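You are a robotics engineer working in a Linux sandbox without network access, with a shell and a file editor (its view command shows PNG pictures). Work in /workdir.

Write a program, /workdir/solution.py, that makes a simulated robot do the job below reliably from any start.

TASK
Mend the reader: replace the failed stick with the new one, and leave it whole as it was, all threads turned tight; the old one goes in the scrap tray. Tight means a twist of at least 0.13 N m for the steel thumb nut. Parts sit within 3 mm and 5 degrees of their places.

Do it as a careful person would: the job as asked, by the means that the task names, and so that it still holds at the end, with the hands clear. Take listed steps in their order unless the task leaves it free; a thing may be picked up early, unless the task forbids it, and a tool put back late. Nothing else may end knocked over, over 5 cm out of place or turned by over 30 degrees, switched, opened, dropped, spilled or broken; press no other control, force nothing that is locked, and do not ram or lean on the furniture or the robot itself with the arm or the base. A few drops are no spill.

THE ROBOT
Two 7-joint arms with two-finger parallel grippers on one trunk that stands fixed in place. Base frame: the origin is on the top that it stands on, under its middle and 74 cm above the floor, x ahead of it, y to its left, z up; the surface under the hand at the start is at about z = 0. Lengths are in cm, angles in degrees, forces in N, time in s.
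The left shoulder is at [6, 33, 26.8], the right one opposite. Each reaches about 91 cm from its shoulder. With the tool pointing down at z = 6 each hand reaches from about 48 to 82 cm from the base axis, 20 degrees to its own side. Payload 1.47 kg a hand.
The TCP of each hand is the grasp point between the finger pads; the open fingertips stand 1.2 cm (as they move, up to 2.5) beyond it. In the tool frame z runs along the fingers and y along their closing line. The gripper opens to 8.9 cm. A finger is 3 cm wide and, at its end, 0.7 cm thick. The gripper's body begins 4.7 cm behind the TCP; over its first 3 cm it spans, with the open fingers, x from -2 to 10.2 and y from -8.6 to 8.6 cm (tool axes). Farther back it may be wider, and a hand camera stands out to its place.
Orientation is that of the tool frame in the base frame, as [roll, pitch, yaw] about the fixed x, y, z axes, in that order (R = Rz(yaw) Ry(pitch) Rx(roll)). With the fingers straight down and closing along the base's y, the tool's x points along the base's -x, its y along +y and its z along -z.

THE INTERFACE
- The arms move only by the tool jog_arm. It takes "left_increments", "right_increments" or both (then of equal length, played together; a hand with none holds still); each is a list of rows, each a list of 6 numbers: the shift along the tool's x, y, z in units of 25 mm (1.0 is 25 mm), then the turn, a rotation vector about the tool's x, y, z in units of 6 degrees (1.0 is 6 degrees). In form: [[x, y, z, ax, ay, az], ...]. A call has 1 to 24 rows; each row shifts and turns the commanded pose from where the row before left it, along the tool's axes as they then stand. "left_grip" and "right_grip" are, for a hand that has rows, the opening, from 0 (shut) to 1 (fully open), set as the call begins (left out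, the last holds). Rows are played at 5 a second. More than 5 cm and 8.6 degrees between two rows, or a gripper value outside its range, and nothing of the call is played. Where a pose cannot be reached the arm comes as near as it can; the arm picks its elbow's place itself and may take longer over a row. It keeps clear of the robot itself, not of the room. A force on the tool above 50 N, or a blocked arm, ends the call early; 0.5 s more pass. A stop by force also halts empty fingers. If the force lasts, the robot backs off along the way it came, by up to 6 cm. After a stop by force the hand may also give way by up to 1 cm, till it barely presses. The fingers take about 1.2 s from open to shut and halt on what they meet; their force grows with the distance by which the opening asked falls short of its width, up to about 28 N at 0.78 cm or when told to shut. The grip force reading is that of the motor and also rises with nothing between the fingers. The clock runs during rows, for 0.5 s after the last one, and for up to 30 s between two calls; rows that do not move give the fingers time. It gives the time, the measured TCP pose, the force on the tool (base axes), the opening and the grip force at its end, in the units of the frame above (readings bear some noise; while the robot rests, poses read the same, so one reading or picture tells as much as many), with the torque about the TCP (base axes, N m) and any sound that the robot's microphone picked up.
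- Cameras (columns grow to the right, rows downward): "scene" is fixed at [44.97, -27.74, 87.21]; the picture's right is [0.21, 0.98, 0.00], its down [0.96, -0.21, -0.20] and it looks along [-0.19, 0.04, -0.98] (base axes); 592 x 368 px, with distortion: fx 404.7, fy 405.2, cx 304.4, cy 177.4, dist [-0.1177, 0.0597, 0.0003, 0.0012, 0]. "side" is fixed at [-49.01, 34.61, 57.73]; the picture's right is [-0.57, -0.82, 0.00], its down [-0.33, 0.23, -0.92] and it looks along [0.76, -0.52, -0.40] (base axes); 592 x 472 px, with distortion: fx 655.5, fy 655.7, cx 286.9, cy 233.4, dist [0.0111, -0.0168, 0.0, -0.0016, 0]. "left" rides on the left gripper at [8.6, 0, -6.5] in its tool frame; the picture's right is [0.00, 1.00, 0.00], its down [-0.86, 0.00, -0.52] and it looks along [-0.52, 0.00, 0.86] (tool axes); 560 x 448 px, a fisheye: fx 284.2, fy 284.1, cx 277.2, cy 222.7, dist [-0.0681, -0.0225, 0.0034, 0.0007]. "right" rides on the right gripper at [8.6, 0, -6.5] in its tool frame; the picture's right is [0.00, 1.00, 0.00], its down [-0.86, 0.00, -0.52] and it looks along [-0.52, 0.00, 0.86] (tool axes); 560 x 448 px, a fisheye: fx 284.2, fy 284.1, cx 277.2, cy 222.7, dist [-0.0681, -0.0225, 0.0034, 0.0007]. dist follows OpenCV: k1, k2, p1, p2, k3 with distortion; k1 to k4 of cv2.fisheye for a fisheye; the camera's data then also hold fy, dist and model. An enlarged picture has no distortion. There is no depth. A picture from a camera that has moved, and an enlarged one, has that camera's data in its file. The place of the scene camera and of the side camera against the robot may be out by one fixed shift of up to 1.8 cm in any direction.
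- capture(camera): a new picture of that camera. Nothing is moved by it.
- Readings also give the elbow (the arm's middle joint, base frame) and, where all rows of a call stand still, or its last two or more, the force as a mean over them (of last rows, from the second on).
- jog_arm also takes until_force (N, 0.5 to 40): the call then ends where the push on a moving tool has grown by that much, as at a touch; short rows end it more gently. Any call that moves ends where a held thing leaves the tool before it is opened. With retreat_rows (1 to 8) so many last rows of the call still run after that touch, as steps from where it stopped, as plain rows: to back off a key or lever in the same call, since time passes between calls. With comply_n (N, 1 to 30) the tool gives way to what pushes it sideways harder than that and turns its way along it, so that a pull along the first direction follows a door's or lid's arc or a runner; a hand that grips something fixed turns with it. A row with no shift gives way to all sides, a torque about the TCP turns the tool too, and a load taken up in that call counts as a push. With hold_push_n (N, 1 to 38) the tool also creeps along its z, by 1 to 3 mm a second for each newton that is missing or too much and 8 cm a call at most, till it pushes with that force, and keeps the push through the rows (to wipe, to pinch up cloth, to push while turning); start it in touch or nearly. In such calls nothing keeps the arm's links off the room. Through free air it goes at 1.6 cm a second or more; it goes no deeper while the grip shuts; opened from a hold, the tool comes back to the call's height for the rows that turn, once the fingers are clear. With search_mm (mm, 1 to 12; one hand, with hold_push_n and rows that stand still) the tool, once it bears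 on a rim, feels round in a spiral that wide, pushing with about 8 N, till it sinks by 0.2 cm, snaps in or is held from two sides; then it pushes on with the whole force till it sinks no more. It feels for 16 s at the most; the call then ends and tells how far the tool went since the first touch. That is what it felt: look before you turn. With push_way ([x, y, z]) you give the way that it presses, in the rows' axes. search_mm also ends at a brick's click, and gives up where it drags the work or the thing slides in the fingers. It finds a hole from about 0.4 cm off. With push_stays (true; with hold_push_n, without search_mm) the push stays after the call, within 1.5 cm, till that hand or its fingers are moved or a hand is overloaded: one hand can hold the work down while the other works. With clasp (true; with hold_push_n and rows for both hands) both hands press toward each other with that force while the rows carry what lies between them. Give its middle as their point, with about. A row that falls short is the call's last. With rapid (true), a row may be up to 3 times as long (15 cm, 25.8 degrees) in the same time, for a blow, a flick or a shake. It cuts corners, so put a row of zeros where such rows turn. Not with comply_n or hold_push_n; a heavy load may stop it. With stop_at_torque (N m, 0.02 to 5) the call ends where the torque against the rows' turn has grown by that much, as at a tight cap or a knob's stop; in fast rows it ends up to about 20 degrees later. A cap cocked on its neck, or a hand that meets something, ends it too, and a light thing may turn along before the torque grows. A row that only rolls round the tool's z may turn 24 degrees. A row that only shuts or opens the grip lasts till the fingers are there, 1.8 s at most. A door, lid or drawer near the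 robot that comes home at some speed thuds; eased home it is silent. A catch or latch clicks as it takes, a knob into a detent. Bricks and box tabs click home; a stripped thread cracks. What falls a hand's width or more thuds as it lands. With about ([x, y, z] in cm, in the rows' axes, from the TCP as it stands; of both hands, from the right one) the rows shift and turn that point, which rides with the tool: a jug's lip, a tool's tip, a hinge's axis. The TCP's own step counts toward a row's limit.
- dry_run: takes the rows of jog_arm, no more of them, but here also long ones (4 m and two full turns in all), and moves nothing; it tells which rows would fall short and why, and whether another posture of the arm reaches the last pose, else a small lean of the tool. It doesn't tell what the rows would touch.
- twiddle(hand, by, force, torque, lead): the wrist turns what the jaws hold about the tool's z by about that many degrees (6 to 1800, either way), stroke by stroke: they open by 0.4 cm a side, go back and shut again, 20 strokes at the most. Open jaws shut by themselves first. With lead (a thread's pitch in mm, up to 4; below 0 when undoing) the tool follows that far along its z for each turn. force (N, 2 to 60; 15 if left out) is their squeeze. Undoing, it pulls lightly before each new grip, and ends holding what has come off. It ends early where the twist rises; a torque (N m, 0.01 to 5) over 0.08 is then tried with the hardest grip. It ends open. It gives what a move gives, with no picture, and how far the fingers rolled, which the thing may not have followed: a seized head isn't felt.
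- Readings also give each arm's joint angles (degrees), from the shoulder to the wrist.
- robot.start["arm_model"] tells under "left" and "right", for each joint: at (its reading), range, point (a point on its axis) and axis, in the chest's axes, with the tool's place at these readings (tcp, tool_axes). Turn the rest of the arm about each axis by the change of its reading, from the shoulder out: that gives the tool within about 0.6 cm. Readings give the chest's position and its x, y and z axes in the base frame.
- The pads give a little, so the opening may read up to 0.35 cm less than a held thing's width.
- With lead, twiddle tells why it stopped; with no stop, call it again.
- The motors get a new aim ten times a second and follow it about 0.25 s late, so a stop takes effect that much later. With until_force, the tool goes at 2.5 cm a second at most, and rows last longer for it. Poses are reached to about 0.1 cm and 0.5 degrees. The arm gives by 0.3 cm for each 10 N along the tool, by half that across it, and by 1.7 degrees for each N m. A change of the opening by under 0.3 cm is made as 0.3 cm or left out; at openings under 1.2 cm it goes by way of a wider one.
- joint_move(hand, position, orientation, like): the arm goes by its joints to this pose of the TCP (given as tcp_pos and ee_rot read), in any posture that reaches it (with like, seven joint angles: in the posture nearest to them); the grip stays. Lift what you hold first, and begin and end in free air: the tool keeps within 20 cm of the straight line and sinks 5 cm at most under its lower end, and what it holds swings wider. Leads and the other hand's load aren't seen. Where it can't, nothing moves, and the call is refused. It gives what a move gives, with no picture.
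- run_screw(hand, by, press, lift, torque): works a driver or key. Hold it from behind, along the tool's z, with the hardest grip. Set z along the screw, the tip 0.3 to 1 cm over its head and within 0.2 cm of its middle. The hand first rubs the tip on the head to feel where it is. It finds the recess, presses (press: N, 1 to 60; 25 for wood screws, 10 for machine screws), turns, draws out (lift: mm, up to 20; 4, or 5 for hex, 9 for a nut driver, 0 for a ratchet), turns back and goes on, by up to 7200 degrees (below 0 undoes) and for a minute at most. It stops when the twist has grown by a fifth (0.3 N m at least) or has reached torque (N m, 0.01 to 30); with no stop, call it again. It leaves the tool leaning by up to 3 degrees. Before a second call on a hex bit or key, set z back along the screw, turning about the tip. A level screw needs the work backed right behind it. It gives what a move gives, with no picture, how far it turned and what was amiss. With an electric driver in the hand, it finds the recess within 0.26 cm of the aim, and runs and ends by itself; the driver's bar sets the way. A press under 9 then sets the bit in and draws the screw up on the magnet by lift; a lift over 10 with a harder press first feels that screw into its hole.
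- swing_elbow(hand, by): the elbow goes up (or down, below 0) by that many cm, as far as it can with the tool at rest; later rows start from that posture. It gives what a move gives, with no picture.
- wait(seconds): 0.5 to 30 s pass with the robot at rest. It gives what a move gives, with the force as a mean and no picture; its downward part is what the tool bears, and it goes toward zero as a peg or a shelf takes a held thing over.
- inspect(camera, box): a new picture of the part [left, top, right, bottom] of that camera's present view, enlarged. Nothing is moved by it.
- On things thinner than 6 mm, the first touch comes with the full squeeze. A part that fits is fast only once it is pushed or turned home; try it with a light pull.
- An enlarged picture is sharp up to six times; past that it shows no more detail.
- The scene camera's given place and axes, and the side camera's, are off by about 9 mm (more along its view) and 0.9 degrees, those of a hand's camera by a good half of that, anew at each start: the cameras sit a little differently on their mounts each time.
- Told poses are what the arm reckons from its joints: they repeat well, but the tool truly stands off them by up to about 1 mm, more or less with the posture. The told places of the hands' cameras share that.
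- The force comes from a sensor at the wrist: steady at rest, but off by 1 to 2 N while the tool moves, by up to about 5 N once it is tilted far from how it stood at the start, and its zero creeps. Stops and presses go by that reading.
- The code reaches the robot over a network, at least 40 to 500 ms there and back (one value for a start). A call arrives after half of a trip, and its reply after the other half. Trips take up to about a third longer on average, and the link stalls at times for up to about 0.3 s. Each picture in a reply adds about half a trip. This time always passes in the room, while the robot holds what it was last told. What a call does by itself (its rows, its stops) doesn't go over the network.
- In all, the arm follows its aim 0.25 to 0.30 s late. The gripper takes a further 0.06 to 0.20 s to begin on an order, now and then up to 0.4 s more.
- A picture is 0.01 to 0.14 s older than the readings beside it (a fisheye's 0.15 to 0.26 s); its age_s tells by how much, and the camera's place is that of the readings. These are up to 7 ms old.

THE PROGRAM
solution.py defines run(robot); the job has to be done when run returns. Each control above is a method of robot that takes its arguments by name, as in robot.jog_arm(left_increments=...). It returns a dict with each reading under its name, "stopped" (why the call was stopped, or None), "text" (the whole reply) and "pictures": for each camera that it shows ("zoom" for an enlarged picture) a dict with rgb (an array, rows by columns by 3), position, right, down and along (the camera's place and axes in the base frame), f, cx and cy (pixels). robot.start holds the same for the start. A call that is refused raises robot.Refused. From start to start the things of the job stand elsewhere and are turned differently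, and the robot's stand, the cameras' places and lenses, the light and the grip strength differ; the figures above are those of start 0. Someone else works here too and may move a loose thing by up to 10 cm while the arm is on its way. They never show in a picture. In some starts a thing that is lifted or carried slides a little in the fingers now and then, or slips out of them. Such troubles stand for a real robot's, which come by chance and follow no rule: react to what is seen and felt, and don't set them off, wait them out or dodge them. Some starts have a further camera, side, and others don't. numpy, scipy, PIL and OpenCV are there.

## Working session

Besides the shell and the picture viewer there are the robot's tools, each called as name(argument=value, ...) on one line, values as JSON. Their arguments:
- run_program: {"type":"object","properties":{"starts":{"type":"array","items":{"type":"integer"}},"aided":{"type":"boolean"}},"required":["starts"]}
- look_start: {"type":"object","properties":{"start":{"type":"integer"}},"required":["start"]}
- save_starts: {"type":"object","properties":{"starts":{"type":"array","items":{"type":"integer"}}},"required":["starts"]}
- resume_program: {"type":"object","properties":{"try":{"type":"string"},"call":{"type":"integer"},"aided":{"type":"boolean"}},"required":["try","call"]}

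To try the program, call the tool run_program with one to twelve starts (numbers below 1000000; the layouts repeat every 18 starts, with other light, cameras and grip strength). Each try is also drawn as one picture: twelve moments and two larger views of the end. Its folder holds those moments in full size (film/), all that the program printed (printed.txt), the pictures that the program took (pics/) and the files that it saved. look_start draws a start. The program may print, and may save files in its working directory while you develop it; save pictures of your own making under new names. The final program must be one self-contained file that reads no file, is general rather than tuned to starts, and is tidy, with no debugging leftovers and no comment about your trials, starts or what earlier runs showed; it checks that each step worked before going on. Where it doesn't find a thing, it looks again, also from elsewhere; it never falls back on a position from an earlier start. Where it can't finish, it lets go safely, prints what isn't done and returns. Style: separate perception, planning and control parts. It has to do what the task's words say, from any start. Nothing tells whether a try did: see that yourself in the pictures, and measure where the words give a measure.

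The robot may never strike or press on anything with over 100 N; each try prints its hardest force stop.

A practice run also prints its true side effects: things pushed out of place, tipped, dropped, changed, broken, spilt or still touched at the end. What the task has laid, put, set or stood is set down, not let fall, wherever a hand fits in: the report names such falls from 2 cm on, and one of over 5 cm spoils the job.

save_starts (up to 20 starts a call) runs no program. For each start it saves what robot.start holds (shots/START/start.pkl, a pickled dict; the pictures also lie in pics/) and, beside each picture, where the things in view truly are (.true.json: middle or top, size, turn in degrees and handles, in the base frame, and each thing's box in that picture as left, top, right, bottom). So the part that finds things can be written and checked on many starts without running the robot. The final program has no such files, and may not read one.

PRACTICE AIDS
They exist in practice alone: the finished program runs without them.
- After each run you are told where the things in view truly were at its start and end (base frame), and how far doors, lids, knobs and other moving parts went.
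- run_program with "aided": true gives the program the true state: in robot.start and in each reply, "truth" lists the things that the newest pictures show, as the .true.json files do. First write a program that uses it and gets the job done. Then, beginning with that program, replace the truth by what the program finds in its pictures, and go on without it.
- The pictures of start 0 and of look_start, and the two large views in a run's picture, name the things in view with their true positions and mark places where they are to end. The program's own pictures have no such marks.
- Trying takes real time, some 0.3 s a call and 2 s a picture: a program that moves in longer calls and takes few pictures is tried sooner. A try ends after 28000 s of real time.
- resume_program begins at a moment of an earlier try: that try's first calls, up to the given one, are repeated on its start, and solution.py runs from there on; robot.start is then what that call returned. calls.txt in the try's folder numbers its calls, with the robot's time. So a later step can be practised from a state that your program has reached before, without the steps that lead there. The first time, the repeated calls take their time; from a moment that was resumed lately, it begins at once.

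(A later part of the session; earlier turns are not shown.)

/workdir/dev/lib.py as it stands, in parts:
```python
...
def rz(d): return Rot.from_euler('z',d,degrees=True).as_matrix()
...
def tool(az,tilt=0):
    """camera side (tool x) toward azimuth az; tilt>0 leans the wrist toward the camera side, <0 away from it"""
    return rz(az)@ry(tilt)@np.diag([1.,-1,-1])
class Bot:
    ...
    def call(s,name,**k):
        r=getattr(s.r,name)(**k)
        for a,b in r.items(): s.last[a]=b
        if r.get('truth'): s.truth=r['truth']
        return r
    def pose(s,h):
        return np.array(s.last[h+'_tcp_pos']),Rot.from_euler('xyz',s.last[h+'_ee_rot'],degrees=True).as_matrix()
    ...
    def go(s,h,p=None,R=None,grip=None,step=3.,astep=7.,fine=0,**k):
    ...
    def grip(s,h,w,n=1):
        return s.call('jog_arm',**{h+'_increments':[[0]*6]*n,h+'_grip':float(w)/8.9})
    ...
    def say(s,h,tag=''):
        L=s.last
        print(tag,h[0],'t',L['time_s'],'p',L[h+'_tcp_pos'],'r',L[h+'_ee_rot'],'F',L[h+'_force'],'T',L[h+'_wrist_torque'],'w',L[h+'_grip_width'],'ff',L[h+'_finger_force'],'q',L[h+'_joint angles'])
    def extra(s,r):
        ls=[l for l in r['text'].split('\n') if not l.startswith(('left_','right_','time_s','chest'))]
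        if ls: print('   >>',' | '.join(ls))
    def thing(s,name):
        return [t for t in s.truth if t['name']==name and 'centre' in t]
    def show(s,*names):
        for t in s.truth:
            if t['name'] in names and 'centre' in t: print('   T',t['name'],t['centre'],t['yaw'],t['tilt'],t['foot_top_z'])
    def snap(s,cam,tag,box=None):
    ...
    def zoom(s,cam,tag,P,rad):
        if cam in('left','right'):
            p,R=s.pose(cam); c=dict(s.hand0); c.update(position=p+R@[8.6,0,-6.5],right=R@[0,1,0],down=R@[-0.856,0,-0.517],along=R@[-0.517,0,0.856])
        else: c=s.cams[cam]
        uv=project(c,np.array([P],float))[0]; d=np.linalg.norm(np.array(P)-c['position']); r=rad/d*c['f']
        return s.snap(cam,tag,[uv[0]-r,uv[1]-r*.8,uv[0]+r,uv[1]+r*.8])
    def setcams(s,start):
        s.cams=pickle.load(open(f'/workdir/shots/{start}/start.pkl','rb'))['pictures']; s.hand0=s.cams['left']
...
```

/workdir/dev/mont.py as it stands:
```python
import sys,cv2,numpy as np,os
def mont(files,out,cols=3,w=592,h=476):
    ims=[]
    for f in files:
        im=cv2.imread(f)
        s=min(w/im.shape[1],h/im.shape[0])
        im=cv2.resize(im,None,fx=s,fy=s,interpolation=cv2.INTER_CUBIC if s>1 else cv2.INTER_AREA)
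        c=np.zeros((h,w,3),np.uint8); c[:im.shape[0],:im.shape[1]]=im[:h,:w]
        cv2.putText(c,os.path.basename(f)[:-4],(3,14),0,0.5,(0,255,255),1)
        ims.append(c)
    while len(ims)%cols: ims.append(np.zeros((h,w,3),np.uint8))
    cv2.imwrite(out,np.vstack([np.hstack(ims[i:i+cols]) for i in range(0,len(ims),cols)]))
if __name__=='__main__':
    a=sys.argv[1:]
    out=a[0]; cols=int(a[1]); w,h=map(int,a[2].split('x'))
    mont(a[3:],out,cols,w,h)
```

```bash
cd /workdir; head -8 runs/008_start1/printed.txt | cut -c1-170; sed -n 22,34p runs/008_start1/calls.txt; cat > solution.py <<'E'
import sys; sys.path.insert(0,'/workdir/dev')
from lib import *
import time
def run(robot):
    b=Bot(robot); b.setcams(1); t0=time.time()
    c=np.array([32.9,-3.1,0]); yaw=-117; W=lambda x,y,z: c+rz(yaw)@[x,y,z]
    b.go('left',[30,30,30],tool(180))
    h='right'; sx=8; az=yaw+180; A=24; z=5.75
    b.go(h,W(sx,0,14),tool(az-A),grip=2.8/8.9); b.go(h,W(sx,0,8),tool(az-A),fine=1)
    b.go(h,W(sx,0,z),tool(az-A),step=.6,until_force=5); b.say(h)
    def ny():
        b.snap('right','x'); return min(b.thing('steel thumb nut'),key=lambda t:t['centre'][1])['yaw']
    y0=ny()
    for nc,no,wc,wo in [(1,1,1.6,2.7),(3,1,1.6,2.7),(1,3,1.6,2.7),(2,2,1.6,2.7),(2,2,1.9,2.7),(3,3,1.9,2.7),(2,2,1.9,3.0)]:
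        t=b.last['time_s']; out=[]
        for i in range(3):
            r=b.call('jog_arm',**{h+'_increments':Z*nc+[[0,0,0,0,0,-A/6]]*2,h+'_grip':wc/8.9}); ff=r[h+'_finger_force']
            y1=ny()
            r=b.call('jog_arm',**{h+'_increments':Z*no+[[0,0,0,0,0,A/6]]*2,h+'_grip':wo/8.9})
            y2=ny(); out.append(((y1-y0+180)%360-180,(y2-y1+180)%360-180,ff)); y0=y2
        print(nc,no,wc,wo,out,round(b.last['time_s']-t,1))
        z+=0.04; b.go(h,W(sx,0,z),tool(az-A))
    print('real',time.time()-t0)
E
```

```text
 r t 38.3 p [33.23, -3.19, 11.89] r [179.1, -2.6, -179.3] F [-0.1, 0.0, 0.1] T [0.01, -0.03, -0.01] w 2.84 ff 0.1 q [-50.8, -77.0, 77.8, 132.0, 72.9, 92.9, 175.2]
0 r t 40.2 p [33.24, -3.22, 11.85] r [177.4, -1.1, -131.2] F [-0.1, -0.2, 0.0] T [0.05, 0.0, -0.01] w 1.65 ff 0.1 q [-49.6, -71.7, 79.3, 132.4, 70.1, 88.0, 128.3]
8 r t 76.8 p [29.39, -10.23, 6.51] r [179.7, 0.0, 44.6] F [1.2, -1.2, 2.5] T [0.01, -0.02, -0.01] w 1.23 ff 0.0 q [-33.9, -50.3, 82.8, 152.2, 63.1, 58.5, -45.5]
14 r t 100.7 p [29.25, -10.31, 5.83] r [179.9, -0.2, 86.7] F [1.6, -2.9, 0.2] T [-0.08, -0.05, -0.04] w 2.2 ff 16.7 q [-33.0, -42.6, 83.5, 153.5, 59.7, 51.3, -85.3]
28 r t 157.0 p [29.26, -10.21, 6.15] r [-179.8, -0.1, 87.5] F [0.3, 2.4, 0.2] T [0.08, -0.03, -0.03] w 2.2 ff 16.7 q [-33.3, -44.7, 83.0, 152.9, 60.3, 53.7, -86.7]
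 r t 216.4 p [29.23, -10.17, 6.24] r [-179.7, 0.2, 62.8] F [-2.8, 1.0, 0.5] T [0.05, 0.04, 0.01] w 2.16 ff 27.9 q [-34.5, -51.3, 83.5, 152.0, 64.3, 59.6, -64.5]
lifted r t 219.4 p [29.34, -10.25, 7.46] r [179.7, 0.0, 62.9] F [-0.1, -0.2, -4.7] T [0.06, -0.04, 0.0] w 2.16 ff 27.9 q [-32.7, -51.9, 80.5, 152.1, 62.3, 60.7, -63.6]
   T reader base [33.0, -3.1, 2.6] -117.0 4 [-0.1, 5.2]
22 31.5 s capture
23 32.1 s inspect
24 33.4 s jog_arm
25 35.0 s jog_arm
26 36.1 s jog_arm
27 37.2 s jog_arm
28 38.3 s jog_arm
29 40.2 s jog_arm
30 42.2 s jog_arm
31 44.1 s jog_arm
32 46.0 s jog_arm
33 48.1 s jog_arm
34 50.0 s jog_arm
```

run_program(starts=[1], aided=true)

```text
start 1: the program ran to its end; ended at 132 s after 97 calls; force stops 0; side effects: none; picture: runs/009_start1/film.png
truly, at the start (base frame, cm): reader base middle [32.9, -3.1, 2.0], turned -117.0 degrees; heat sink middle [32.9, -3.1, 3.1], turned -117.0 degrees; fan hood middle [32.9, -3.1, 3.8], turned -117.0 degrees; new stick middle [20.9, -22.6, 0.4], turned -9.0 degrees; steel thumb nut middle [36.5, 4.0, 3.5], turned -117.0 degrees; steel thumb nut middle [29.2, -10.2, 3.5], turned -117.0 degrees; scrap tray top [30.0, -23.3, 0.4], turned -90.0 degrees; side panel middle [38.5, 26.7, 5.8], turned -90.0 degrees; side panel middle [42.1, 26.7, 5.8], turned -90.0 degrees; red thumb nut middle [28.5, 18.2, 0.6], turned -90.0 degrees; side panel holder middle [40.0, 26.7, 0.8], turned -90.0 degrees; red thumb nut middle [28.5, 23.7, 0.6], turned -90.0 degrees; backup cell middle [19.5, 19.2, 2.5], turned -90.0 degrees; scrap tray middle [30.0, -23.3, 1.1], turned -90.0 degrees; case fan middle [20.5, 25.7, 2.9], turned -90.0 degrees; red thumb nut middle [28.5, 29.2, 0.6], turned -90.0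 degrees
truly, at the end (base frame, cm): reader base middle [32.9, -3.1, 2.0], turned -117.0 degrees; heat sink middle [32.9, -3.1, 3.1], turned -117.0 degrees; fan hood middle [32.9, -3.1, 3.8], turned -117.0 degrees; new stick middle [20.9, -22.6, 0.4], turned -9.0 degrees; steel thumb nut middle [36.5, 4.0, 3.5], turned -117.0 degrees; steel thumb nut middle [29.3, -10.3, 3.7], turned 165.0 degrees; scrap tray top [30.0, -23.3, 0.4], turned -90.0 degrees; scrap tray middle [30.0, -23.3, 1.1], turned -90.0 degrees; side panel middle [38.5, 26.7, 5.8], turned -90.0 degrees; side panel middle [42.1, 26.7, 5.8], turned -90.0 degrees; controller card middle [20.5, 35.9, 4.3], turned -90.0 degrees; dust filter middle [20.5, 29.1, 4.0], turned -90.0 degrees; red thumb nut middle [28.5, 18.2, 0.6], turned -90.0 degrees; case fan middle [20.5, 25.7, 2.9], turned -90.0 degrees; cache module middle [20.5, 32.5, 2.4], turned -90.0 degrees; red thumb nut middle [28.5, 29.2, 0.6], turned -90.0 degrees
 r t 12.0 p [29.29, -10.26, 5.78] r [-179.7, 0.2, 38.6] F [-0.1, -0.1, 0.1] T [0.02, -0.01, 0.0] w 2.84 ff 0.1 q [48.5, -7.3, -4.6, 157.9, -0.5, 29.5, 5.8]
1 1 1.6 2.7 [(39.0, 0.0, 15.2), (48.0, 0.0, 16.4), (48.0, 0.0, 16.5)] 16.3
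3 1 1.6 2.7 [(49.0, 0.0, 16.6), (48.0, 0.0, 16.7), (48.0, 0.0, 16.5)] 14.9
1 3 1.6 2.7 [(48.0, 0.0, 16.8), (48.0, 0.0, 16.6), (48.0, 0.0, 16.6)] 15.4
2 2 1.6 2.7 [(48.0, 1.0, 17.1), (48.0, 0.0, 16.5), (48.0, 0.0, 16.7)] 14.9
2 2 1.9 2.7 [(48.0, 0.0, 18.1), (48.0, 0.0, 17.9), (48.0, 0.0, 18.3)] 14.9
3 3 1.9 2.7 [(48.0, 0.0, 18.6), (49.0, 0.0, 18.3), (48.0, -1.0, 18.0)] 16.9
2 2 1.9 3.0 [(49.0, 0.0, 18.1), (48.0, 0.0, 17.9), (48.0, 0.0, 18.0)] 15.4
real 198.16742420196533
```

```bash
cd /workdir; sed -n 5,30p runs/009_start1/calls.txt | tr '\n' ';'; python3 dev/mont.py dev/m.png 4 448x448 runs/008_start1/s_gz*.png runs/008_start1/s_g0.png
```

```text
5 12.0 s jog_arm;6 12.4 s capture;7 15.0 s jog_arm;8 15.4 s capture;9 17.3 s jog_arm;10 17.7 s capture;11 20.3 s jog_arm;12 20.6 s capture;13 22.5 s jog_arm;14 22.9 s capture;15 25.7 s jog_arm;16 26.1 s capture;17 28.3 s jog_arm;18 28.6 s capture;19 29.9 s jog_arm;20 32.2 s jog_arm;21 32.6 s capture;22 34.5 s jog_arm;23 34.9 s capture;24 37.4 s jog_arm;25 37.8 s capture;26 39.6 s jog_arm;27 40.0 s capture;28 42.5 s jog_arm;29 42.9 s capture;30 44.8 s jog_arm;
```

View /workdir/dev/m.png

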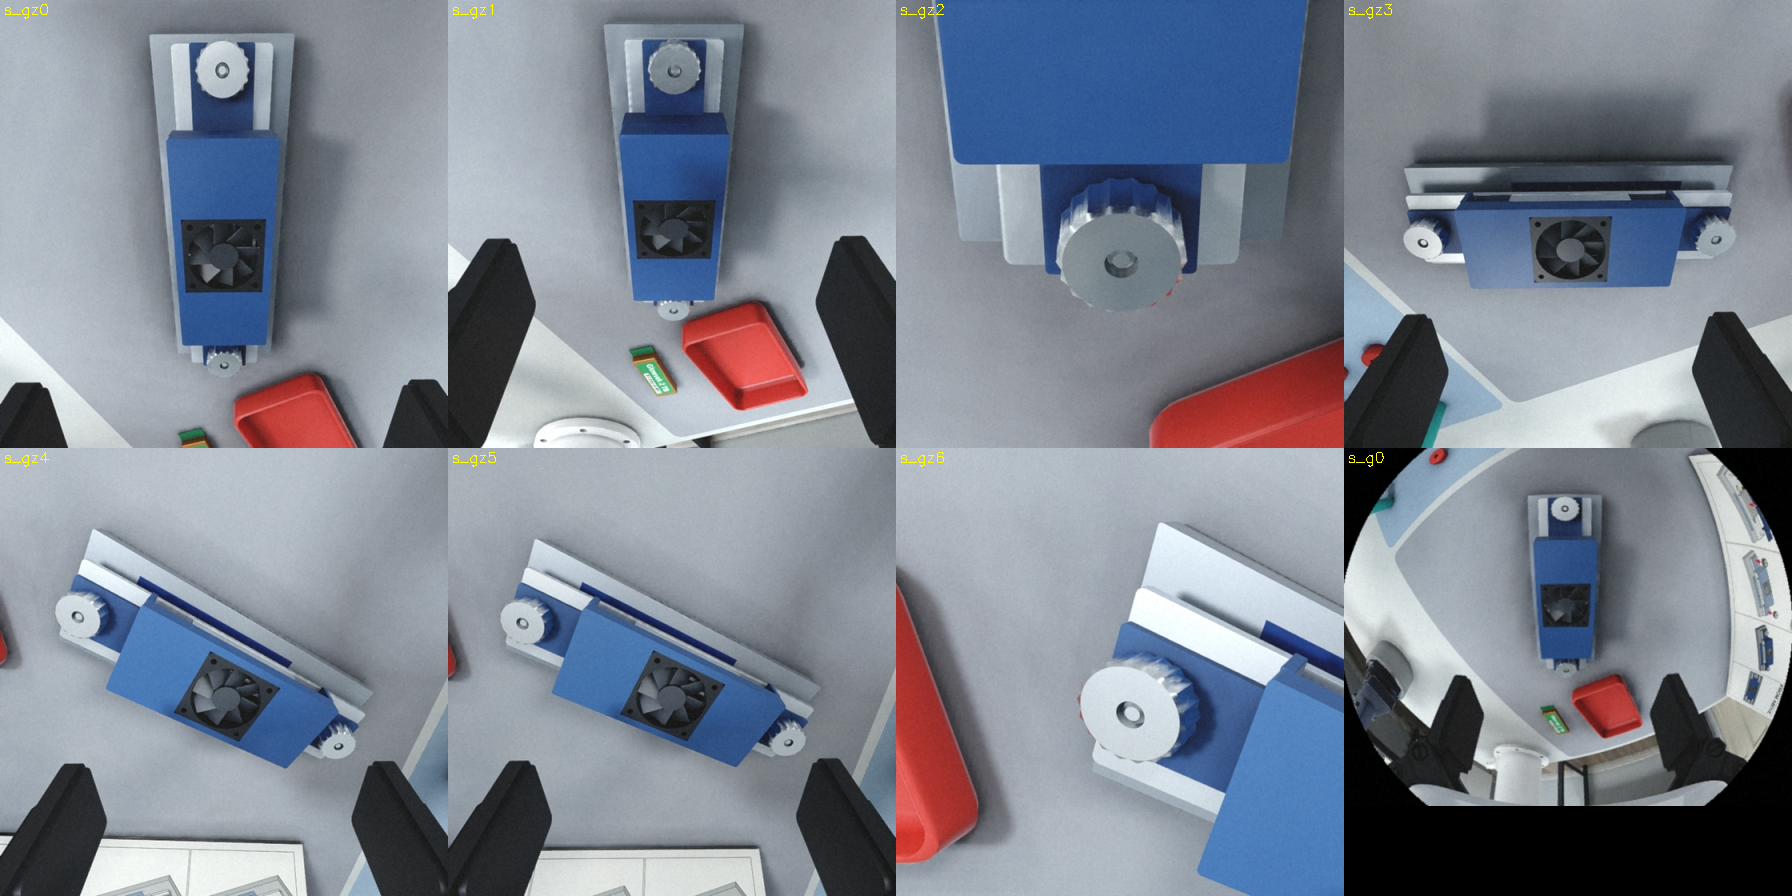

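```bash
cd /workdir
cat >> dev/lib.py <<'E'
class Kin:
    def __init__(s,m,chest):
        s.q0=np.radians(m['at']); s.lim=np.radians(m['range']); s.pt=np.array(m['point'])+chest; s.ax=np.array(m['axis']); s.ax/=np.linalg.norm(s.ax,axis=1)[:,None]
        s.tcp=np.array(m['tcp'])+chest; s.R=np.array(m['tool_axes']).T
    def fk(s,q):
        R=np.eye(3);t=np.zeros(3);P=[];A=[]
        Rs=Rot.from_rotvec(s.ax*(q-s.q0)[:,None]).as_matrix()
        for i in range(7):
            P.append(R@s.pt[i]+t);A.append(R@s.ax[i])
            t=t+R@(s.pt[i]-Rs[i]@s.pt[i]);R=R@Rs[i]
        return R@s.tcp+t,R@s.R,np.array(P),np.array(A)
    def ik(s,q,p,R,n=30):
        q=q.copy()
        for _ in range(n):
            t,Rc,P,A=s.fk(q); e=np.r_[(p-t)/20,Rot.from_matrix(R@Rc.T).as_rotvec()]
            if np.linalg.norm(e)<1e-4: break
            J=np.vstack([np.cross(A,t-P).T/20,A.T]); d=J.T@np.linalg.solve(J@J.T+1e-4*np.eye(6),e)
            q+=d*min(1,.3/np.abs(d).max())
        return q,np.linalg.norm(e)
def mv(b,h,p=None,R=None,grip=None,step=3.,astep=7.,fine=0,**k):
    """checked move; picks the turn's way by joint 7"""
    p0,R0=b.pose(h); p=p0 if p is None else np.array(p,float); R=R0 if R is None else R
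    rv=Rot.from_matrix(R0.T@R).as_rotvec(); a=np.linalg.norm(rv)
    if a>.3:
        K=b.kin[h]; best=[]
        for v in (rv,rv*(1-2*np.pi/a)):
            q=np.radians(b.last[h+'_joint angles'])
            for f in np.linspace(0,1,25)[1:]: q,_=K.ik(q,p0+f*(p-p0),R0@Rot.from_rotvec(v*f).as_matrix())
            best.append(abs(q[6]))
        if best[0]>np.radians(172) and best[1]<best[0]: rv=rv*(1-2*np.pi/a)
    rows=b.rows(p0,R0,p,R,step,astep,turn=rv)
    for i in range(0,len(rows),24):
        kw={h+'_increments':rows[i:i+24]}
        if grip is not None: kw[h+'_grip']=grip/8.9
        r=b.call('jog_arm',**kw,**k)
        if r['stopped']:
            print('  STOP',h,r['stopped'][:90])
            if not k: raise RuntimeError('stopped')
            return r
    for _ in range(fine): r=b.go(h,p,R)
    p1,R1=b.pose(h)
    if not k and (np.linalg.norm(p1-p)>.5 or Rot.from_matrix(R1.T@R).magnitude()>.05):
        b.say(h,'NOT THERE'); b.extra(r); print(p); raise RuntimeError('not there')
    return r
def mk(robot,start):
    b=Bot(robot); b.setcams(start); s=pickle.load(open(f'/workdir/shots/{start}/start.pkl','rb'))
    b.kin={h:Kin(s['arm_model'][h],np.array([0,0,26.8])) for h in ('left','right')}
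    return b
E
cat > solution.py <<'E'
import sys; sys.path.insert(0,'/workdir/dev')
from lib import *
import time
def run(robot):
    b=mk(robot,1); t0=time.time()
    c=np.array([32.9,-3.1,0]); yaw=-117; W=lambda x,y,z: c+rz(yaw)@[x,y,z]
    for h,sx,az,park,n in (('right',8,yaw+180,W(8,8,0),20),('left',-8,yaw,W(0,8,0),42)):
        A=24; z=6.0 if h=='right' else 5.75
        if h=='left':
            mv(b,h,W(sx,0,14),tool(az-A),grip=2.8); mv(b,h,W(sx,0,8),tool(az-A),fine=1)
            mv(b,h,W(sx,0,z),tool(az-A),step=.6,until_force=5); b.say(h)
        for i in range(n):
            r=b.call('jog_arm',**{h+'_increments':Z+[[0,0,0,0,0,-A/6]]*2,h+'_grip':1.7/8.9})
            z=min(z+0.1*2*A/360,6.2)
            if r['stopped']: b.say(h,str(i))
            rows=Z+[[0,0,0,0,0,A/6]]*2
            if i%7==6:
                p,R=b.pose(h); rows=Z+b.rows(p,R,W(sx,0,z),tool(az-A),astep=8.3)
            r=b.call('jog_arm',**{h+'_increments':rows,h+'_grip':2.7/8.9})
        mv(b,h,W(sx,0,6.1),tool(az),fine=1); b.grip(h,0,2); b.say(h)
        mv(b,h,W(sx,0,7.2),tool(az),step=.3); b.say(h,'lifted')
        b.zoom(h,h+'n0',W(sx,0,4.5),2.5); b.show('steel thumb nut','reader base')
        if b.last[h+'_force'][2]<-2: return
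        mv(b,h,W(sx,0,9)); b.zoom(h,h+'n1',W(sx,0,4.5),3)
        mv(b,h,park+[0,0,9]); mv(b,h,park+[0,0,3.5]); r=mv(b,h,park+[0,0,2.4],step=.2,until_force=3); b.say(h,'down')
        b.grip(h,3.5,2); mv(b,h,park+[0,0,12])
        if h=='right': mv(b,h,[34,-25,22])
    mv(b,'left',[32,22,25])
    print('real',time.time()-t0)
E
tail -2 runs/009_start1/calls.txt
```

```text
96 131.0 s capture
97 132.3 s jog_arm
```

resume_program(try="009_start1", call=97, aided=true)

```text
start 1: the program ran to its end; ended at 218 s after 45 calls; force stops 0; side effects: nvme nut1 is still touched; picture: runs/010_start1/film.png
truly, at the start (base frame, cm): reader base middle [32.9, -3.1, 2.0], turned -117.0 degrees; heat sink middle [32.9, -3.1, 3.1], turned -117.0 degrees; fan hood middle [32.9, -3.1, 3.8], turned -117.0 degrees; new stick middle [20.9, -22.6, 0.4], turned -9.0 degrees; steel thumb nut middle [36.5, 4.0, 3.5], turned -117.0 degrees; steel thumb nut middle [29.2, -10.2, 3.5], turned -117.0 degrees; scrap tray top [30.0, -23.3, 0.4], turned -90.0 degrees; side panel middle [38.5, 26.7, 5.8], turned -90.0 degrees; side panel middle [42.1, 26.7, 5.8], turned -90.0 degrees; red thumb nut middle [28.5, 18.2, 0.6], turned -90.0 degrees; side panel holder middle [40.0, 26.7, 0.8], turned -90.0 degrees; red thumb nut middle [28.5, 23.7, 0.6], turned -90.0 degrees; backup cell middle [19.5, 19.2, 2.5], turned -90.0 degrees; scrap tray middle [30.0, -23.3, 1.1], turned -90.0 degrees; case fan middle [20.5, 25.7, 2.9], turned -90.0 degrees; red thumb nut middle [28.5, 29.2, 0.6], turned -90.0 degrees
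truly, at the end (base frame, cm): reader base middle [32.8, -3.3, 2.6], turned -117.0 degrees; heat sink middle [32.8, -3.2, 3.7], turned -117.0 degrees; fan hood middle [32.8, -3.2, 4.4], turned -117.0 degrees; new stick middle [20.9, -22.6, 0.4], turned -9.0 degrees; steel thumb nut middle [36.4, 3.9, 3.5], turned -117.0 degrees; steel thumb nut middle [29.2, -10.3, 5.0], turned 47.0 degrees; scrap tray top [30.0, -23.3, 0.4], turned -90.0 degrees; scrap tray middle [30.0, -23.3, 1.1], turned -90.0 degrees; side panel middle [38.5, 26.7, 5.8], turned -90.0 degrees; side panel middle [42.1, 26.7, 5.8], turned -90.0 degrees; controller card middle [20.5, 35.9, 4.3], turned -90.0 degrees; dust filter middle [20.5, 29.1, 4.0], turned -90.0 degrees; case fan middle [20.5, 25.7, 2.9], turned -90.0 degrees; cache module middle [20.5, 32.5, 2.4], turned -90.0 degrees; red thumb nut middle [28.5, 18.2, 0.6], turned -90.0 degrees; red thumb nut middle [28.5, 29.2, 0.6], turned -90.0 degrees
 r t 215.8 p [29.34, -10.23, 6.08] r [179.9, 0.1, 62.7] F [-0.3, -0.2, 0.1] T [0.05, -0.05, -0.01] w 2.11 ff 28.0 q [52.4, -7.9, -8.5, 157.8, -2.5, 30.2, -16.5]
lifted r t 217.7 p [29.24, -10.19, 7.23] r [-180.0, 0.1, 63.2] F [0.6, 1.5, -5.2] T [0.06, 0.01, -0.03] w 2.11 ff 27.5 q [52.3, -10.3, -8.3, 157.4, -2.8, 32.9, -16.6]
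   T reader base [32.8, -3.3, 2.6] -117.0 4 [-0.1, 5.2]
   T steel thumb nut [36.4, 3.9, 3.5] -117.0 4 [2.9, 4.1]
   T steel thumb nut [29.2, -10.3, 5.0] 47.0 4 [4.4, 5.7]
```

```bash
cd /workdir; grep -n "" runs/010_start1/calls.txt | sed -n '135,142p'; cat > solution.py <<'E'
import sys; sys.path.insert(0,'/workdir/dev')
from lib import *
import time
def run(robot):
    b=mk(robot,1); t0=time.time()
    c=np.array([32.9,-3.1,0]); yaw=-117; W=lambda x,y,z: c+rz(yaw)@[x,y,z]
    for h,sx,az,park,n in (('right',8,yaw+180,W(8,8,0),0),('left',-8,yaw,W(0,8,0),40)):
        A=24; z=6.15 if h=='right' else 5.75
        if h=='left':
            mv(b,h,W(sx,0,14),tool(az-A),grip=2.8); mv(b,h,W(sx,0,8),tool(az-A),fine=1)
            mv(b,h,W(sx,0,z),tool(az-A),step=.6,until_force=5); b.say(h)
        for i in range(n+16):
            r=b.call('jog_arm',**{h+'_increments':Z+[[0,0,0,0,0,-A/6]]*2,h+'_grip':1.7/8.9})
            z=min(z+0.1*2*A/360,6.2)
            if r['stopped']: b.say(h,str(i))
            if i>=n:
                f0=r[h+'_force'][2]
                r=b.call('jog_arm',**{h+'_increments':[[0,0,-.06,0,0,0]]*2+Z*2}); f1=r[h+'_force'][2]
                print(h,i,f0,f1,r[h+'_tcp_pos'])
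                if f1>-1.5: break
                r=b.call('jog_arm',**{h+'_increments':[[0,0,.06,0,0,0]]*2})
            rows=Z+[[0,0,0,0,0,A/6]]*2
            if i%7==6:
                p,R=b.pose(h); rows=Z+b.rows(p,R,W(sx,0,z),tool(az-A),astep=8.3)
            r=b.call('jog_arm',**{h+'_increments':rows,h+'_grip':2.7/8.9})
        else: return
        mv(b,h,W(sx,0,7.2),step=.3); b.say(h,'lifted')
        b.zoom(h,h+'n0',W(sx,0,4.5),2.5); b.show('steel thumb nut','reader base')
        if b.last[h+'_force'][2]<-2: return
        mv(b,h,W(sx,0,9),tool(az)); b.zoom(h,h+'n1',W(sx,0,4.5),3)
        mv(b,h,park+[0,0,9]); mv(b,h,park+[0,0,3.5]); r=mv(b,h,park+[0,0,2.4],step=.2,until_force=3); b.say(h,'down')
        b.grip(h,3.5,2); mv(b,h,park+[0,0,12])
        if h=='right': mv(b,h,[34,-25,22])
    mv(b,'left',[32,22,25])
    print('real',time.time()-t0)
E
```

```text
135:135 207.3 s jog_arm
136:136 209.4 s jog_arm
137:137 211.1 s jog_arm
138:138 212.8 s jog_arm
139:139 213.9 s jog_arm
140:140 215.8 s jog_arm
141:141 217.7 s jog_arm
142:142 218.0 s inspect
```

resume_program(try="010_start1", call=137, aided=true)

```text
start 1: the program ran to its end; ended at 487 s after 144 calls; force stops 0; side effects: none; picture: runs/011_start1/film.png
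truly, at the start (base frame, cm): reader base middle [32.9, -3.1, 2.0], turned -117.0 degrees; heat sink middle [32.9, -3.1, 3.1], turned -117.0 degrees; fan hood middle [32.9, -3.1, 3.8], turned -117.0 degrees; new stick middle [20.9, -22.6, 0.4], turned -9.0 degrees; steel thumb nut middle [36.5, 4.0, 3.5], turned -117.0 degrees; steel thumb nut middle [29.2, -10.2, 3.5], turned -117.0 degrees; scrap tray top [30.0, -23.3, 0.4], turned -90.0 degrees; side panel middle [38.5, 26.7, 5.8], turned -90.0 degrees; side panel middle [42.1, 26.7, 5.8], turned -90.0 degrees; red thumb nut middle [28.5, 18.2, 0.6], turned -90.0 degrees; side panel holder middle [40.0, 26.7, 0.8], turned -90.0 degrees; red thumb nut middle [28.5, 23.7, 0.6], turned -90.0 degrees; backup cell middle [19.5, 19.2, 2.5], turned -90.0 degrees; scrap tray middle [30.0, -23.3, 1.1], turned -90.0 degrees; case fan middle [20.5, 25.7, 2.9], turned -90.0 degrees; red thumb nut middle [28.5, 29.2, 0.6], turned -90.0 degrees
truly, at the end (base frame, cm): reader base middle [33.0, -3.1, 2.0], turned -117.0 degrees; heat sink middle [33.0, -3.2, 3.1], turned -117.0 degrees; fan hood middle [33.0, -3.2, 3.8], turned -117.0 degrees; new stick middle [20.9, -22.6, 0.4], turned -9.0 degrees; steel thumb nut middle [40.1, -6.7, 0.6], turned -96.0 degrees; steel thumb nut middle [36.3, -14.0, 0.6], turned -97.0 degrees; scrap tray top [30.0, -23.3, 0.4], turned -90.0 degrees; side panel middle [38.5, 26.7, 5.8], turned -90.0 degrees; scrap tray middle [30.0, -23.3, 1.1], turned -90.0 degrees; side panel middle [42.1, 26.7, 5.8], turned -90.0 degrees; red thumb nut middle [28.5, 23.7, 0.6], turned -90.0 degrees; red thumb nut middle [28.5, 18.2, 0.6], turned -90.0 degrees; dust filter middle [20.5, 29.1, 4.0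], turned -90.0 degrees; case fan middle [20.5, 25.7, 2.9], turned -90.0 degrees; red thumb nut middle [28.5, 29.2, 0.6], turned -90.0 degrees; side panel holder middle [40.0, 26.7, 0.8], turned -90.0 degrees
right 0 0.9 -4.8 [29.34, -10.27, 6.32]
right 1 0.1 -5.0 [29.29, -10.27, 6.31]
right 2 0.4 -4.2 [29.32, -10.28, 6.29]
right 3 0.1 -5.2 [29.3, -10.26, 6.33]
right 4 0.3 -0.6 [29.29, -10.26, 6.45]
lifted r t 244.6 p [29.32, -10.16, 7.28] r [179.9, 0.3, 86.6] F [0.0, -0.1, -0.5] T [0.02, 0.0, 0.0] w 2.16 ff 18.1 q [51.7, -10.2, -7.5, 157.3, -2.9, 33.0, -39.9]
   T reader base [32.9, -3.3, 2.0] -117.0 0 [0.0, 3.9]
   T steel thumb nut [36.5, 3.9, 3.5] -117.0 0 [2.9, 4.0]
   T steel thumb nut [29.3, -10.3, 5.0] -73.0 0 [4.4, 5.5]
  STOP right stopped in row 6 (right hand): the force on the tool changed by as much as was asked; the 
down r t 252.3 p [36.36, -13.89, 2.83] r [-179.9, -0.1, 63.3] F [0.1, 0.0, -0.1] T [0.02, 0.02, 0.0] w 2.16 ff 18.3 q [47.0, 4.1, -14.4, 152.1, 2.8, 23.9, -33.3]
 l t 267.0 p [36.63, 4.03, 5.8] r [-179.7, -0.1, -140.6] F [-0.1, 0.1, 0.7] T [-0.01, -0.02, 0.01] w 2.75 ff 0.0 q [39.6, 8.2, 3.7, 139.0, -0.7, 32.4, -96.7]
left 40 1.9 -4.4 [36.65, 3.97, 6.36]
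left 41 3.0 -4.5 [36.55, 4.03, 6.31]
left 42 2.2 -3.3 [36.45, 4.05, 6.22]
left 43 1.8 -4.8 [36.53, 3.99, 6.3]
left 44 0.5 -4.7 [36.53, 4.06, 6.2]
left 45 0.4 -0.1 [36.56, 4.03, 6.39]
lifted l t 471.8 p [36.5, 4.05, 7.23] r [-180.0, -0.3, -92.8] F [-0.3, 0.1, 0.0] T [0.0, -0.06, 0.0] w 2.16 ff 18.1 q [18.1, 6.6, 25.1, 138.7, -4.5, 35.2, -46.1]
   T reader base [33.0, -3.1, 2.0] -117.0 0 [0.0, 3.9]
   T steel thumb nut [36.5, 4.0, 5.0] -72.0 0 [4.4, 5.5]
   T steel thumb nut [36.3, -14.0, 0.6] -97.0 0 [0.0, 1.1]
  STOP left stopped in row 6 (left hand): the force on the tool changed by as much as was asked; the c
down l t 479.8 p [40.06, -6.66, 2.76] r [179.9, 0.0, -117.0] F [-0.8, -0.2, 0.4] T [0.0, -0.12, 0.0] w 2.16 ff 18.1 q [26.8, 29.7, 23.3, 115.6, -18.3, 38.3, -55.0]
real 358.1970851421356
```

```bash
cd /workdir; cut -c1-150 runs/011_start1/printed.txt | head -20; tail -1 runs/011_start1/calls.txt
```

```text
right 0 0.9 -4.8 [29.34, -10.27, 6.32]
right 1 0.1 -5.0 [29.29, -10.27, 6.31]
right 2 0.4 -4.2 [29.32, -10.28, 6.29]
right 3 0.1 -5.2 [29.3, -10.26, 6.33]
right 4 0.3 -0.6 [29.29, -10.26, 6.45]
lifted r t 244.6 p [29.32, -10.16, 7.28] r [179.9, 0.3, 86.6] F [0.0, -0.1, -0.5] T [0.02, 0.0, 0.0] w 2.16 ff 18.1 q [51.7, -10.2, -7.5, 157.3, -2.9,
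   T reader base [32.9, -3.3, 2.0] -117.0 0 [0.0, 3.9]
   T steel thumb nut [36.5, 3.9, 3.5] -117.0 0 [2.9, 4.0]
   T steel thumb nut [29.3, -10.3, 5.0] -73.0 0 [4.4, 5.5]
  STOP right stopped in row 6 (right hand): the force on the tool changed by as much as was asked; the 
down r t 252.3 p [36.36, -13.89, 2.83] r [-179.9, -0.1, 63.3] F [0.1, 0.0, -0.1] T [0.02, 0.02, 0.0] w 2.16 ff 18.3 q [47.0, 4.1, -14.4, 152.1, 2.8, 2
 l t 267.0 p [36.63, 4.03, 5.8] r [-179.7, -0.1, -140.6] F [-0.1, 0.1, 0.7] T [-0.01, -0.02, 0.01] w 2.75 ff 0.0 q [39.6, 8.2, 3.7, 139.0, -0.7, 32.4,
left 40 1.9 -4.4 [36.65, 3.97, 6.36]
left 41 3.0 -4.5 [36.55, 4.03, 6.31]
left 42 2.2 -3.3 [36.45, 4.05, 6.22]
left 43 1.8 -4.8 [36.53, 3.99, 6.3]
left 44 0.5 -4.7 [36.53, 4.06, 6.2]
left 45 0.4 -0.1 [36.56, 4.03, 6.39]
lifted l t 471.8 p [36.5, 4.05, 7.23] r [-180.0, -0.3, -92.8] F [-0.3, 0.1, 0.0] T [0.0, -0.06, 0.0] w 2.16 ff 18.1 q [18.1, 6.6, 25.1, 138.7, -4.5, 3
   T reader base [33.0, -3.1, 2.0] -117.0 0 [0.0, 3.9]
281 487.1 s jog_arm
```

```bash
cd /workdir
cat > solution.py <<'E'
import sys; sys.path.insert(0,'/workdir/dev')
from lib import *
import time
def run(robot):
    b=mk(robot,1); t0=time.time()
    c=np.array([33.0,-3.1,0]); yaw=-117; W=lambda x,y,z: c+rz(yaw)@[x,y,z]
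    h='right'; az=yaw+180
    def survey(tag,views):
        for k,(x,y,z,a,tl,looks) in enumerate(views):
            mv(b,h,W(x,y,z),tool(yaw+a,tl),grip=8.9)
            for j,(P,rad) in enumerate(looks): b.zoom(h,f'{tag}{k}{j}',W(*P),rad)
    def carry(tag,zg,wo,py,zd):
        mv(b,h,W(0,0,10),tool(az),grip=wo); mv(b,h,W(0,0,zg),tool(az),step=.8,until_force=5); mv(b,h,W(0,0,zg),tool(az))
        b.zoom(h,tag+'0',W(-8,0,3),2.5)
        b.grip(h,0,2); b.say(h,tag); mv(b,h,W(0,0,zg+1),step=.25); b.say(h); b.zoom(h,tag+'1',W(-8,0,4),2.5)
        mv(b,h,W(0,0,zg+3),step=.5); b.say(h); b.zoom(h,tag+'2',W(-8,0,5),2.5); b.snap(h,tag+'3'); b.zoom('side',tag+'4',W(0,0,5),9); b.show('reader base','fan hood','heat sink')
        mv(b,h,W(0,py,zg+3)); mv(b,h,W(0,py,zg-zd+.8)); mv(b,h,W(0,py,zg-zd-.5),step=.2,until_force=4); b.say(h,'down')
        b.grip(h,wo,2); b.zoom(h,tag+'5',W(-8,py,0),2.5); mv(b,h,W(0,py,12)); b.zoom(h,tag+'6',W(0,py,1),10);b.show('reader base','fan hood','heat sink')
    survey('A',[(0,0,13,180,0,[((0,0,3),10),((-8,0,3),3)]),(0,2,10,90,20,[((0,0,3),10)])])
    carry('H',6.2,6.2,-9,2.6)
    survey('B',[(0,0,13,180,0,[((0,0,3),10),((-6,0,3),4)]),(0,2,10,90,20,[((0,0,3),10)])])
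    carry('S',4.3,6.0,-17,2.2)
    survey('C',[(0,0,13,180,0,[((0,0,2),10),((-6,0,2),4)]),(8,0,9,180,0,[((4,0,2),4)]),(0,2,9,90,20,[((0,0,2),10),((-4,0,2),3),((4,0,2),3)]),(4,-5,9,90,0,[((4,0,2),3)])])
    b.show('reader base','retaining plug','failed stick')
    print('real',time.time()-t0)
E
```

```text
(no output)
```

resume_program(try="011_start1", call=281, aided=true)

```text
start 1: the program ran to its end; ended at 568 s after 57 calls; force stops 0; side effects: none; picture: runs/012_start1/film.png
truly, at the start (base frame, cm): reader base middle [32.9, -3.1, 2.0], turned -117.0 degrees; heat sink middle [32.9, -3.1, 3.1], turned -117.0 degrees; fan hood middle [32.9, -3.1, 3.8], turned -117.0 degrees; new stick middle [20.9, -22.6, 0.4], turned -9.0 degrees; steel thumb nut middle [36.5, 4.0, 3.5], turned -117.0 degrees; steel thumb nut middle [29.2, -10.2, 3.5], turned -117.0 degrees; scrap tray top [30.0, -23.3, 0.4], turned -90.0 degrees; side panel middle [38.5, 26.7, 5.8], turned -90.0 degrees; side panel middle [42.1, 26.7, 5.8], turned -90.0 degrees; red thumb nut middle [28.5, 18.2, 0.6], turned -90.0 degrees; side panel holder middle [40.0, 26.7, 0.8], turned -90.0 degrees; red thumb nut middle [28.5, 23.7, 0.6], turned -90.0 degrees; backup cell middle [19.5, 19.2, 2.5], turned -90.0 degrees; scrap tray middle [30.0, -23.3, 1.1], turned -90.0 degrees; case fan middle [20.5, 25.7, 2.9], turned -90.0 degrees; red thumb nut middle [28.5, 29.2, 0.6], turned -90.0 degrees
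truly, at the end (base frame, cm): reader base middle [33.0, -3.1, 2.0], turned -117.0 degrees; heat sink middle [17.8, 4.5, 0.9], turned -117.0 degrees; fan hood middle [25.0, 0.9, 1.2], turned -117.0 degrees; new stick middle [20.9, -22.6, 0.4], turned -9.0 degrees; retaining plug middle [34.8, 0.6, 1.8], turned -117.0 degrees; steel thumb nut middle [40.1, -6.7, 0.6], turned -96.0 degrees; steel thumb nut middle [36.3, -14.0, 0.6], turned -97.0 degrees; failed stick middle [32.8, -3.4, 1.8], turned -27.0 degrees; scrap tray top [30.0, -23.3, 0.4], turned -90.0 degrees; side panel middle [38.5, 26.7, 5.8], turned -90.0 degrees; scrap tray middle [30.0, -23.3, 1.1], turned -90.0 degrees; side panel middle [42.1, 26.7, 5.8], turned -90.0 degrees; red thumb nut middle [28.5, 18.2, 0.6], turned -90.0 degrees; red thumb nut middle [28.5, 23.7, 0.6], turned -90.0 degrees; dust filter middle [20.5, 29.1, 4.0], turned -90.0 degrees; case fan middle [20.5, 25.7, 2.9], turned -90.0 degrees
H r t 505.1 p [33.01, -3.05, 6.14] r [179.7, 0.3, 63.3] F [0.3, -0.3, 0.5] T [0.16, -0.01, 0.01] w 4.8 ff 27.0 q [46.2, 5.1, 1.8, 142.3, -0.9, 32.8, -14.5]
 r t 507.1 p [32.98, -3.11, 7.19] r [179.7, 0.2, 63.3] F [0.0, -0.4, -0.4] T [0.07, 0.0, 0.0] w 4.8 ff 27.0 q [46.2, 3.3, 1.9, 142.2, -0.8, 34.7, -14.6]
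 r t 509.5 p [33.01, -3.16, 9.23] r [179.7, 0.3, 63.3] F [0.0, -0.2, -0.5] T [0.03, 0.0, -0.01] w 4.8 ff 27.4 q [46.0, 0.5, 2.0, 141.4, -0.6, 38.3, -14.9]
   T reader base [33.0, -3.1, 2.0] -117.0 0 [0.0, 3.9]
   T heat sink [33.0, -3.2, 3.1] -117.0 0 [2.2, 3.9]
   T fan hood [33.0, -3.2, 6.9] -117.0 0 [5.7, 8.1]
  STOP right stopped in row 7 (right hand): the force on the tool changed by as much as was asked; the 
down r t 516.6 p [25.06, 0.95, 3.53] r [179.7, 0.2, 63.3] F [-0.1, -0.4, 0.6] T [0.12, -0.02, 0.01] w 4.8 ff 26.9 q [57.0, 7.3, 3.7, 145.6, -1.6, 27.3, -1.2]
   T reader base [33.0, -3.1, 2.0] -117.0 0 [0.0, 3.9]
   T heat sink [33.0, -3.2, 3.1] -117.0 0 [2.2, 3.9]
   T fan hood [25.0, 0.9, 1.2] -117.0 0 [0.0, 2.4]
S r t 538.9 p [33.02, -3.13, 4.3] r [-179.8, -0.3, 63.0] F [0.3, 0.0, 0.2] T [0.14, 0.0, 0.03] w 4.4 ff 27.7 q [45.3, 7.7, 2.4, 143.2, 0.0, 28.9, -15.3]
 r t 540.8 p [33.01, -3.14, 5.31] r [-179.8, -0.2, 63.0] F [0.1, -0.3, -1.2] T [0.06, 0.01, 0.0] w 4.4 ff 27.1 q [45.3, 6.1, 2.5, 143.0, 0.1, 30.8, -15.3]
 r t 543.1 p [32.99, -3.03, 7.36] r [-179.8, -0.2, 63.0] F [-0.2, -0.3, -1.3] T [0.06, -0.02, 0.0] w 4.4 ff 27.6 q [45.2, 3.0, 2.7, 142.3, 0.3, 34.5, -15.3]
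   T reader base [33.0, -3.1, 2.0] -117.0 0 [0.0, 3.9]
   T heat sink [32.9, -3.1, 6.1] -117.0 0 [5.2, 7.0]
   T fan hood [25.0, 0.9, 1.2] -117.0 0 [0.0, 2.4]
  STOP right stopped in row 6 (right hand): the force on the tool changed by as much as was asked; the 
down r t 550.3 p [17.93, 4.68, 2.34] r [-179.8, -0.2, 63.0] F [0.3, -0.2, 0.1] T [0.01, 0.0, 0.01] w 4.4 ff 27.0 q [63.5, 10.2, 8.5, 144.9, -3.2, 24.8, 11.8]
   T reader base [33.0, -3.1, 2.0] -117.0 0 [0.0, 3.9]
   T heat sink [17.8, 4.5, 0.9] -117.0 0 [0.0, 1.7]
   T fan hood [25.0, 0.9, 1.2] -117.0 0 [0.0, 2.4]
   T reader base [33.0, -3.1, 2.0] -117.0 0 [0.0, 3.9]
   T retaining plug [34.8, 0.6, 1.8] -117.0 0 [0.8, 2.9]
   T failed stick [32.8, -3.4, 1.8] -27.0 90 [1.4, 2.2]
real 78.79042983055115
```

```bash
cd /workdir; cut -c1-135 runs/012_start1/printed.txt | head -12; tail -1 runs/012_start1/calls.txt; python3 dev/mont.py dev/m.png 5 380x380 runs/012_start1/s_[AHBS]*.png
```

```text
H r t 505.1 p [33.01, -3.05, 6.14] r [179.7, 0.3, 63.3] F [0.3, -0.3, 0.5] T [0.16, -0.01, 0.01] w 4.8 ff 27.0 q [46.2, 5.1, 1.8, 142.3
 r t 507.1 p [32.98, -3.11, 7.19] r [179.7, 0.2, 63.3] F [0.0, -0.4, -0.4] T [0.07, 0.0, 0.0] w 4.8 ff 27.0 q [46.2, 3.3, 1.9, 142.2, -
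 r t 509.5 p [33.01, -3.16, 9.23] r [179.7, 0.3, 63.3] F [0.0, -0.2, -0.5] T [0.03, 0.0, -0.01] w 4.8 ff 27.4 q [46.0, 0.5, 2.0, 141.4,
   T reader base [33.0, -3.1, 2.0] -117.0 0 [0.0, 3.9]
   T heat sink [33.0, -3.2, 3.1] -117.0 0 [2.2, 3.9]
   T fan hood [33.0, -3.2, 6.9] -117.0 0 [5.7, 8.1]
  STOP right stopped in row 7 (right hand): the force on the tool changed by as much as was asked; the 
down r t 516.6 p [25.06, 0.95, 3.53] r [179.7, 0.2, 63.3] F [-0.1, -0.4, 0.6] T [0.12, -0.02, 0.01] w 4.8 ff 26.9 q [57.0, 7.3, 3.7, 14
   T reader base [33.0, -3.1, 2.0] -117.0 0 [0.0, 3.9]
   T heat sink [33.0, -3.2, 3.1] -117.0 0 [2.2, 3.9]
   T fan hood [25.0, 0.9, 1.2] -117.0 0 [0.0, 2.4]
S r t 538.9 p [33.02, -3.13, 4.3] r [-179.8, -0.3, 63.0] F [0.3, 0.0, 0.2] T [0.14, 0.0, 0.03] w 4.4 ff 27.7 q [45.3, 7.7, 2.4, 143.2, 
338 567.8 s inspect
```

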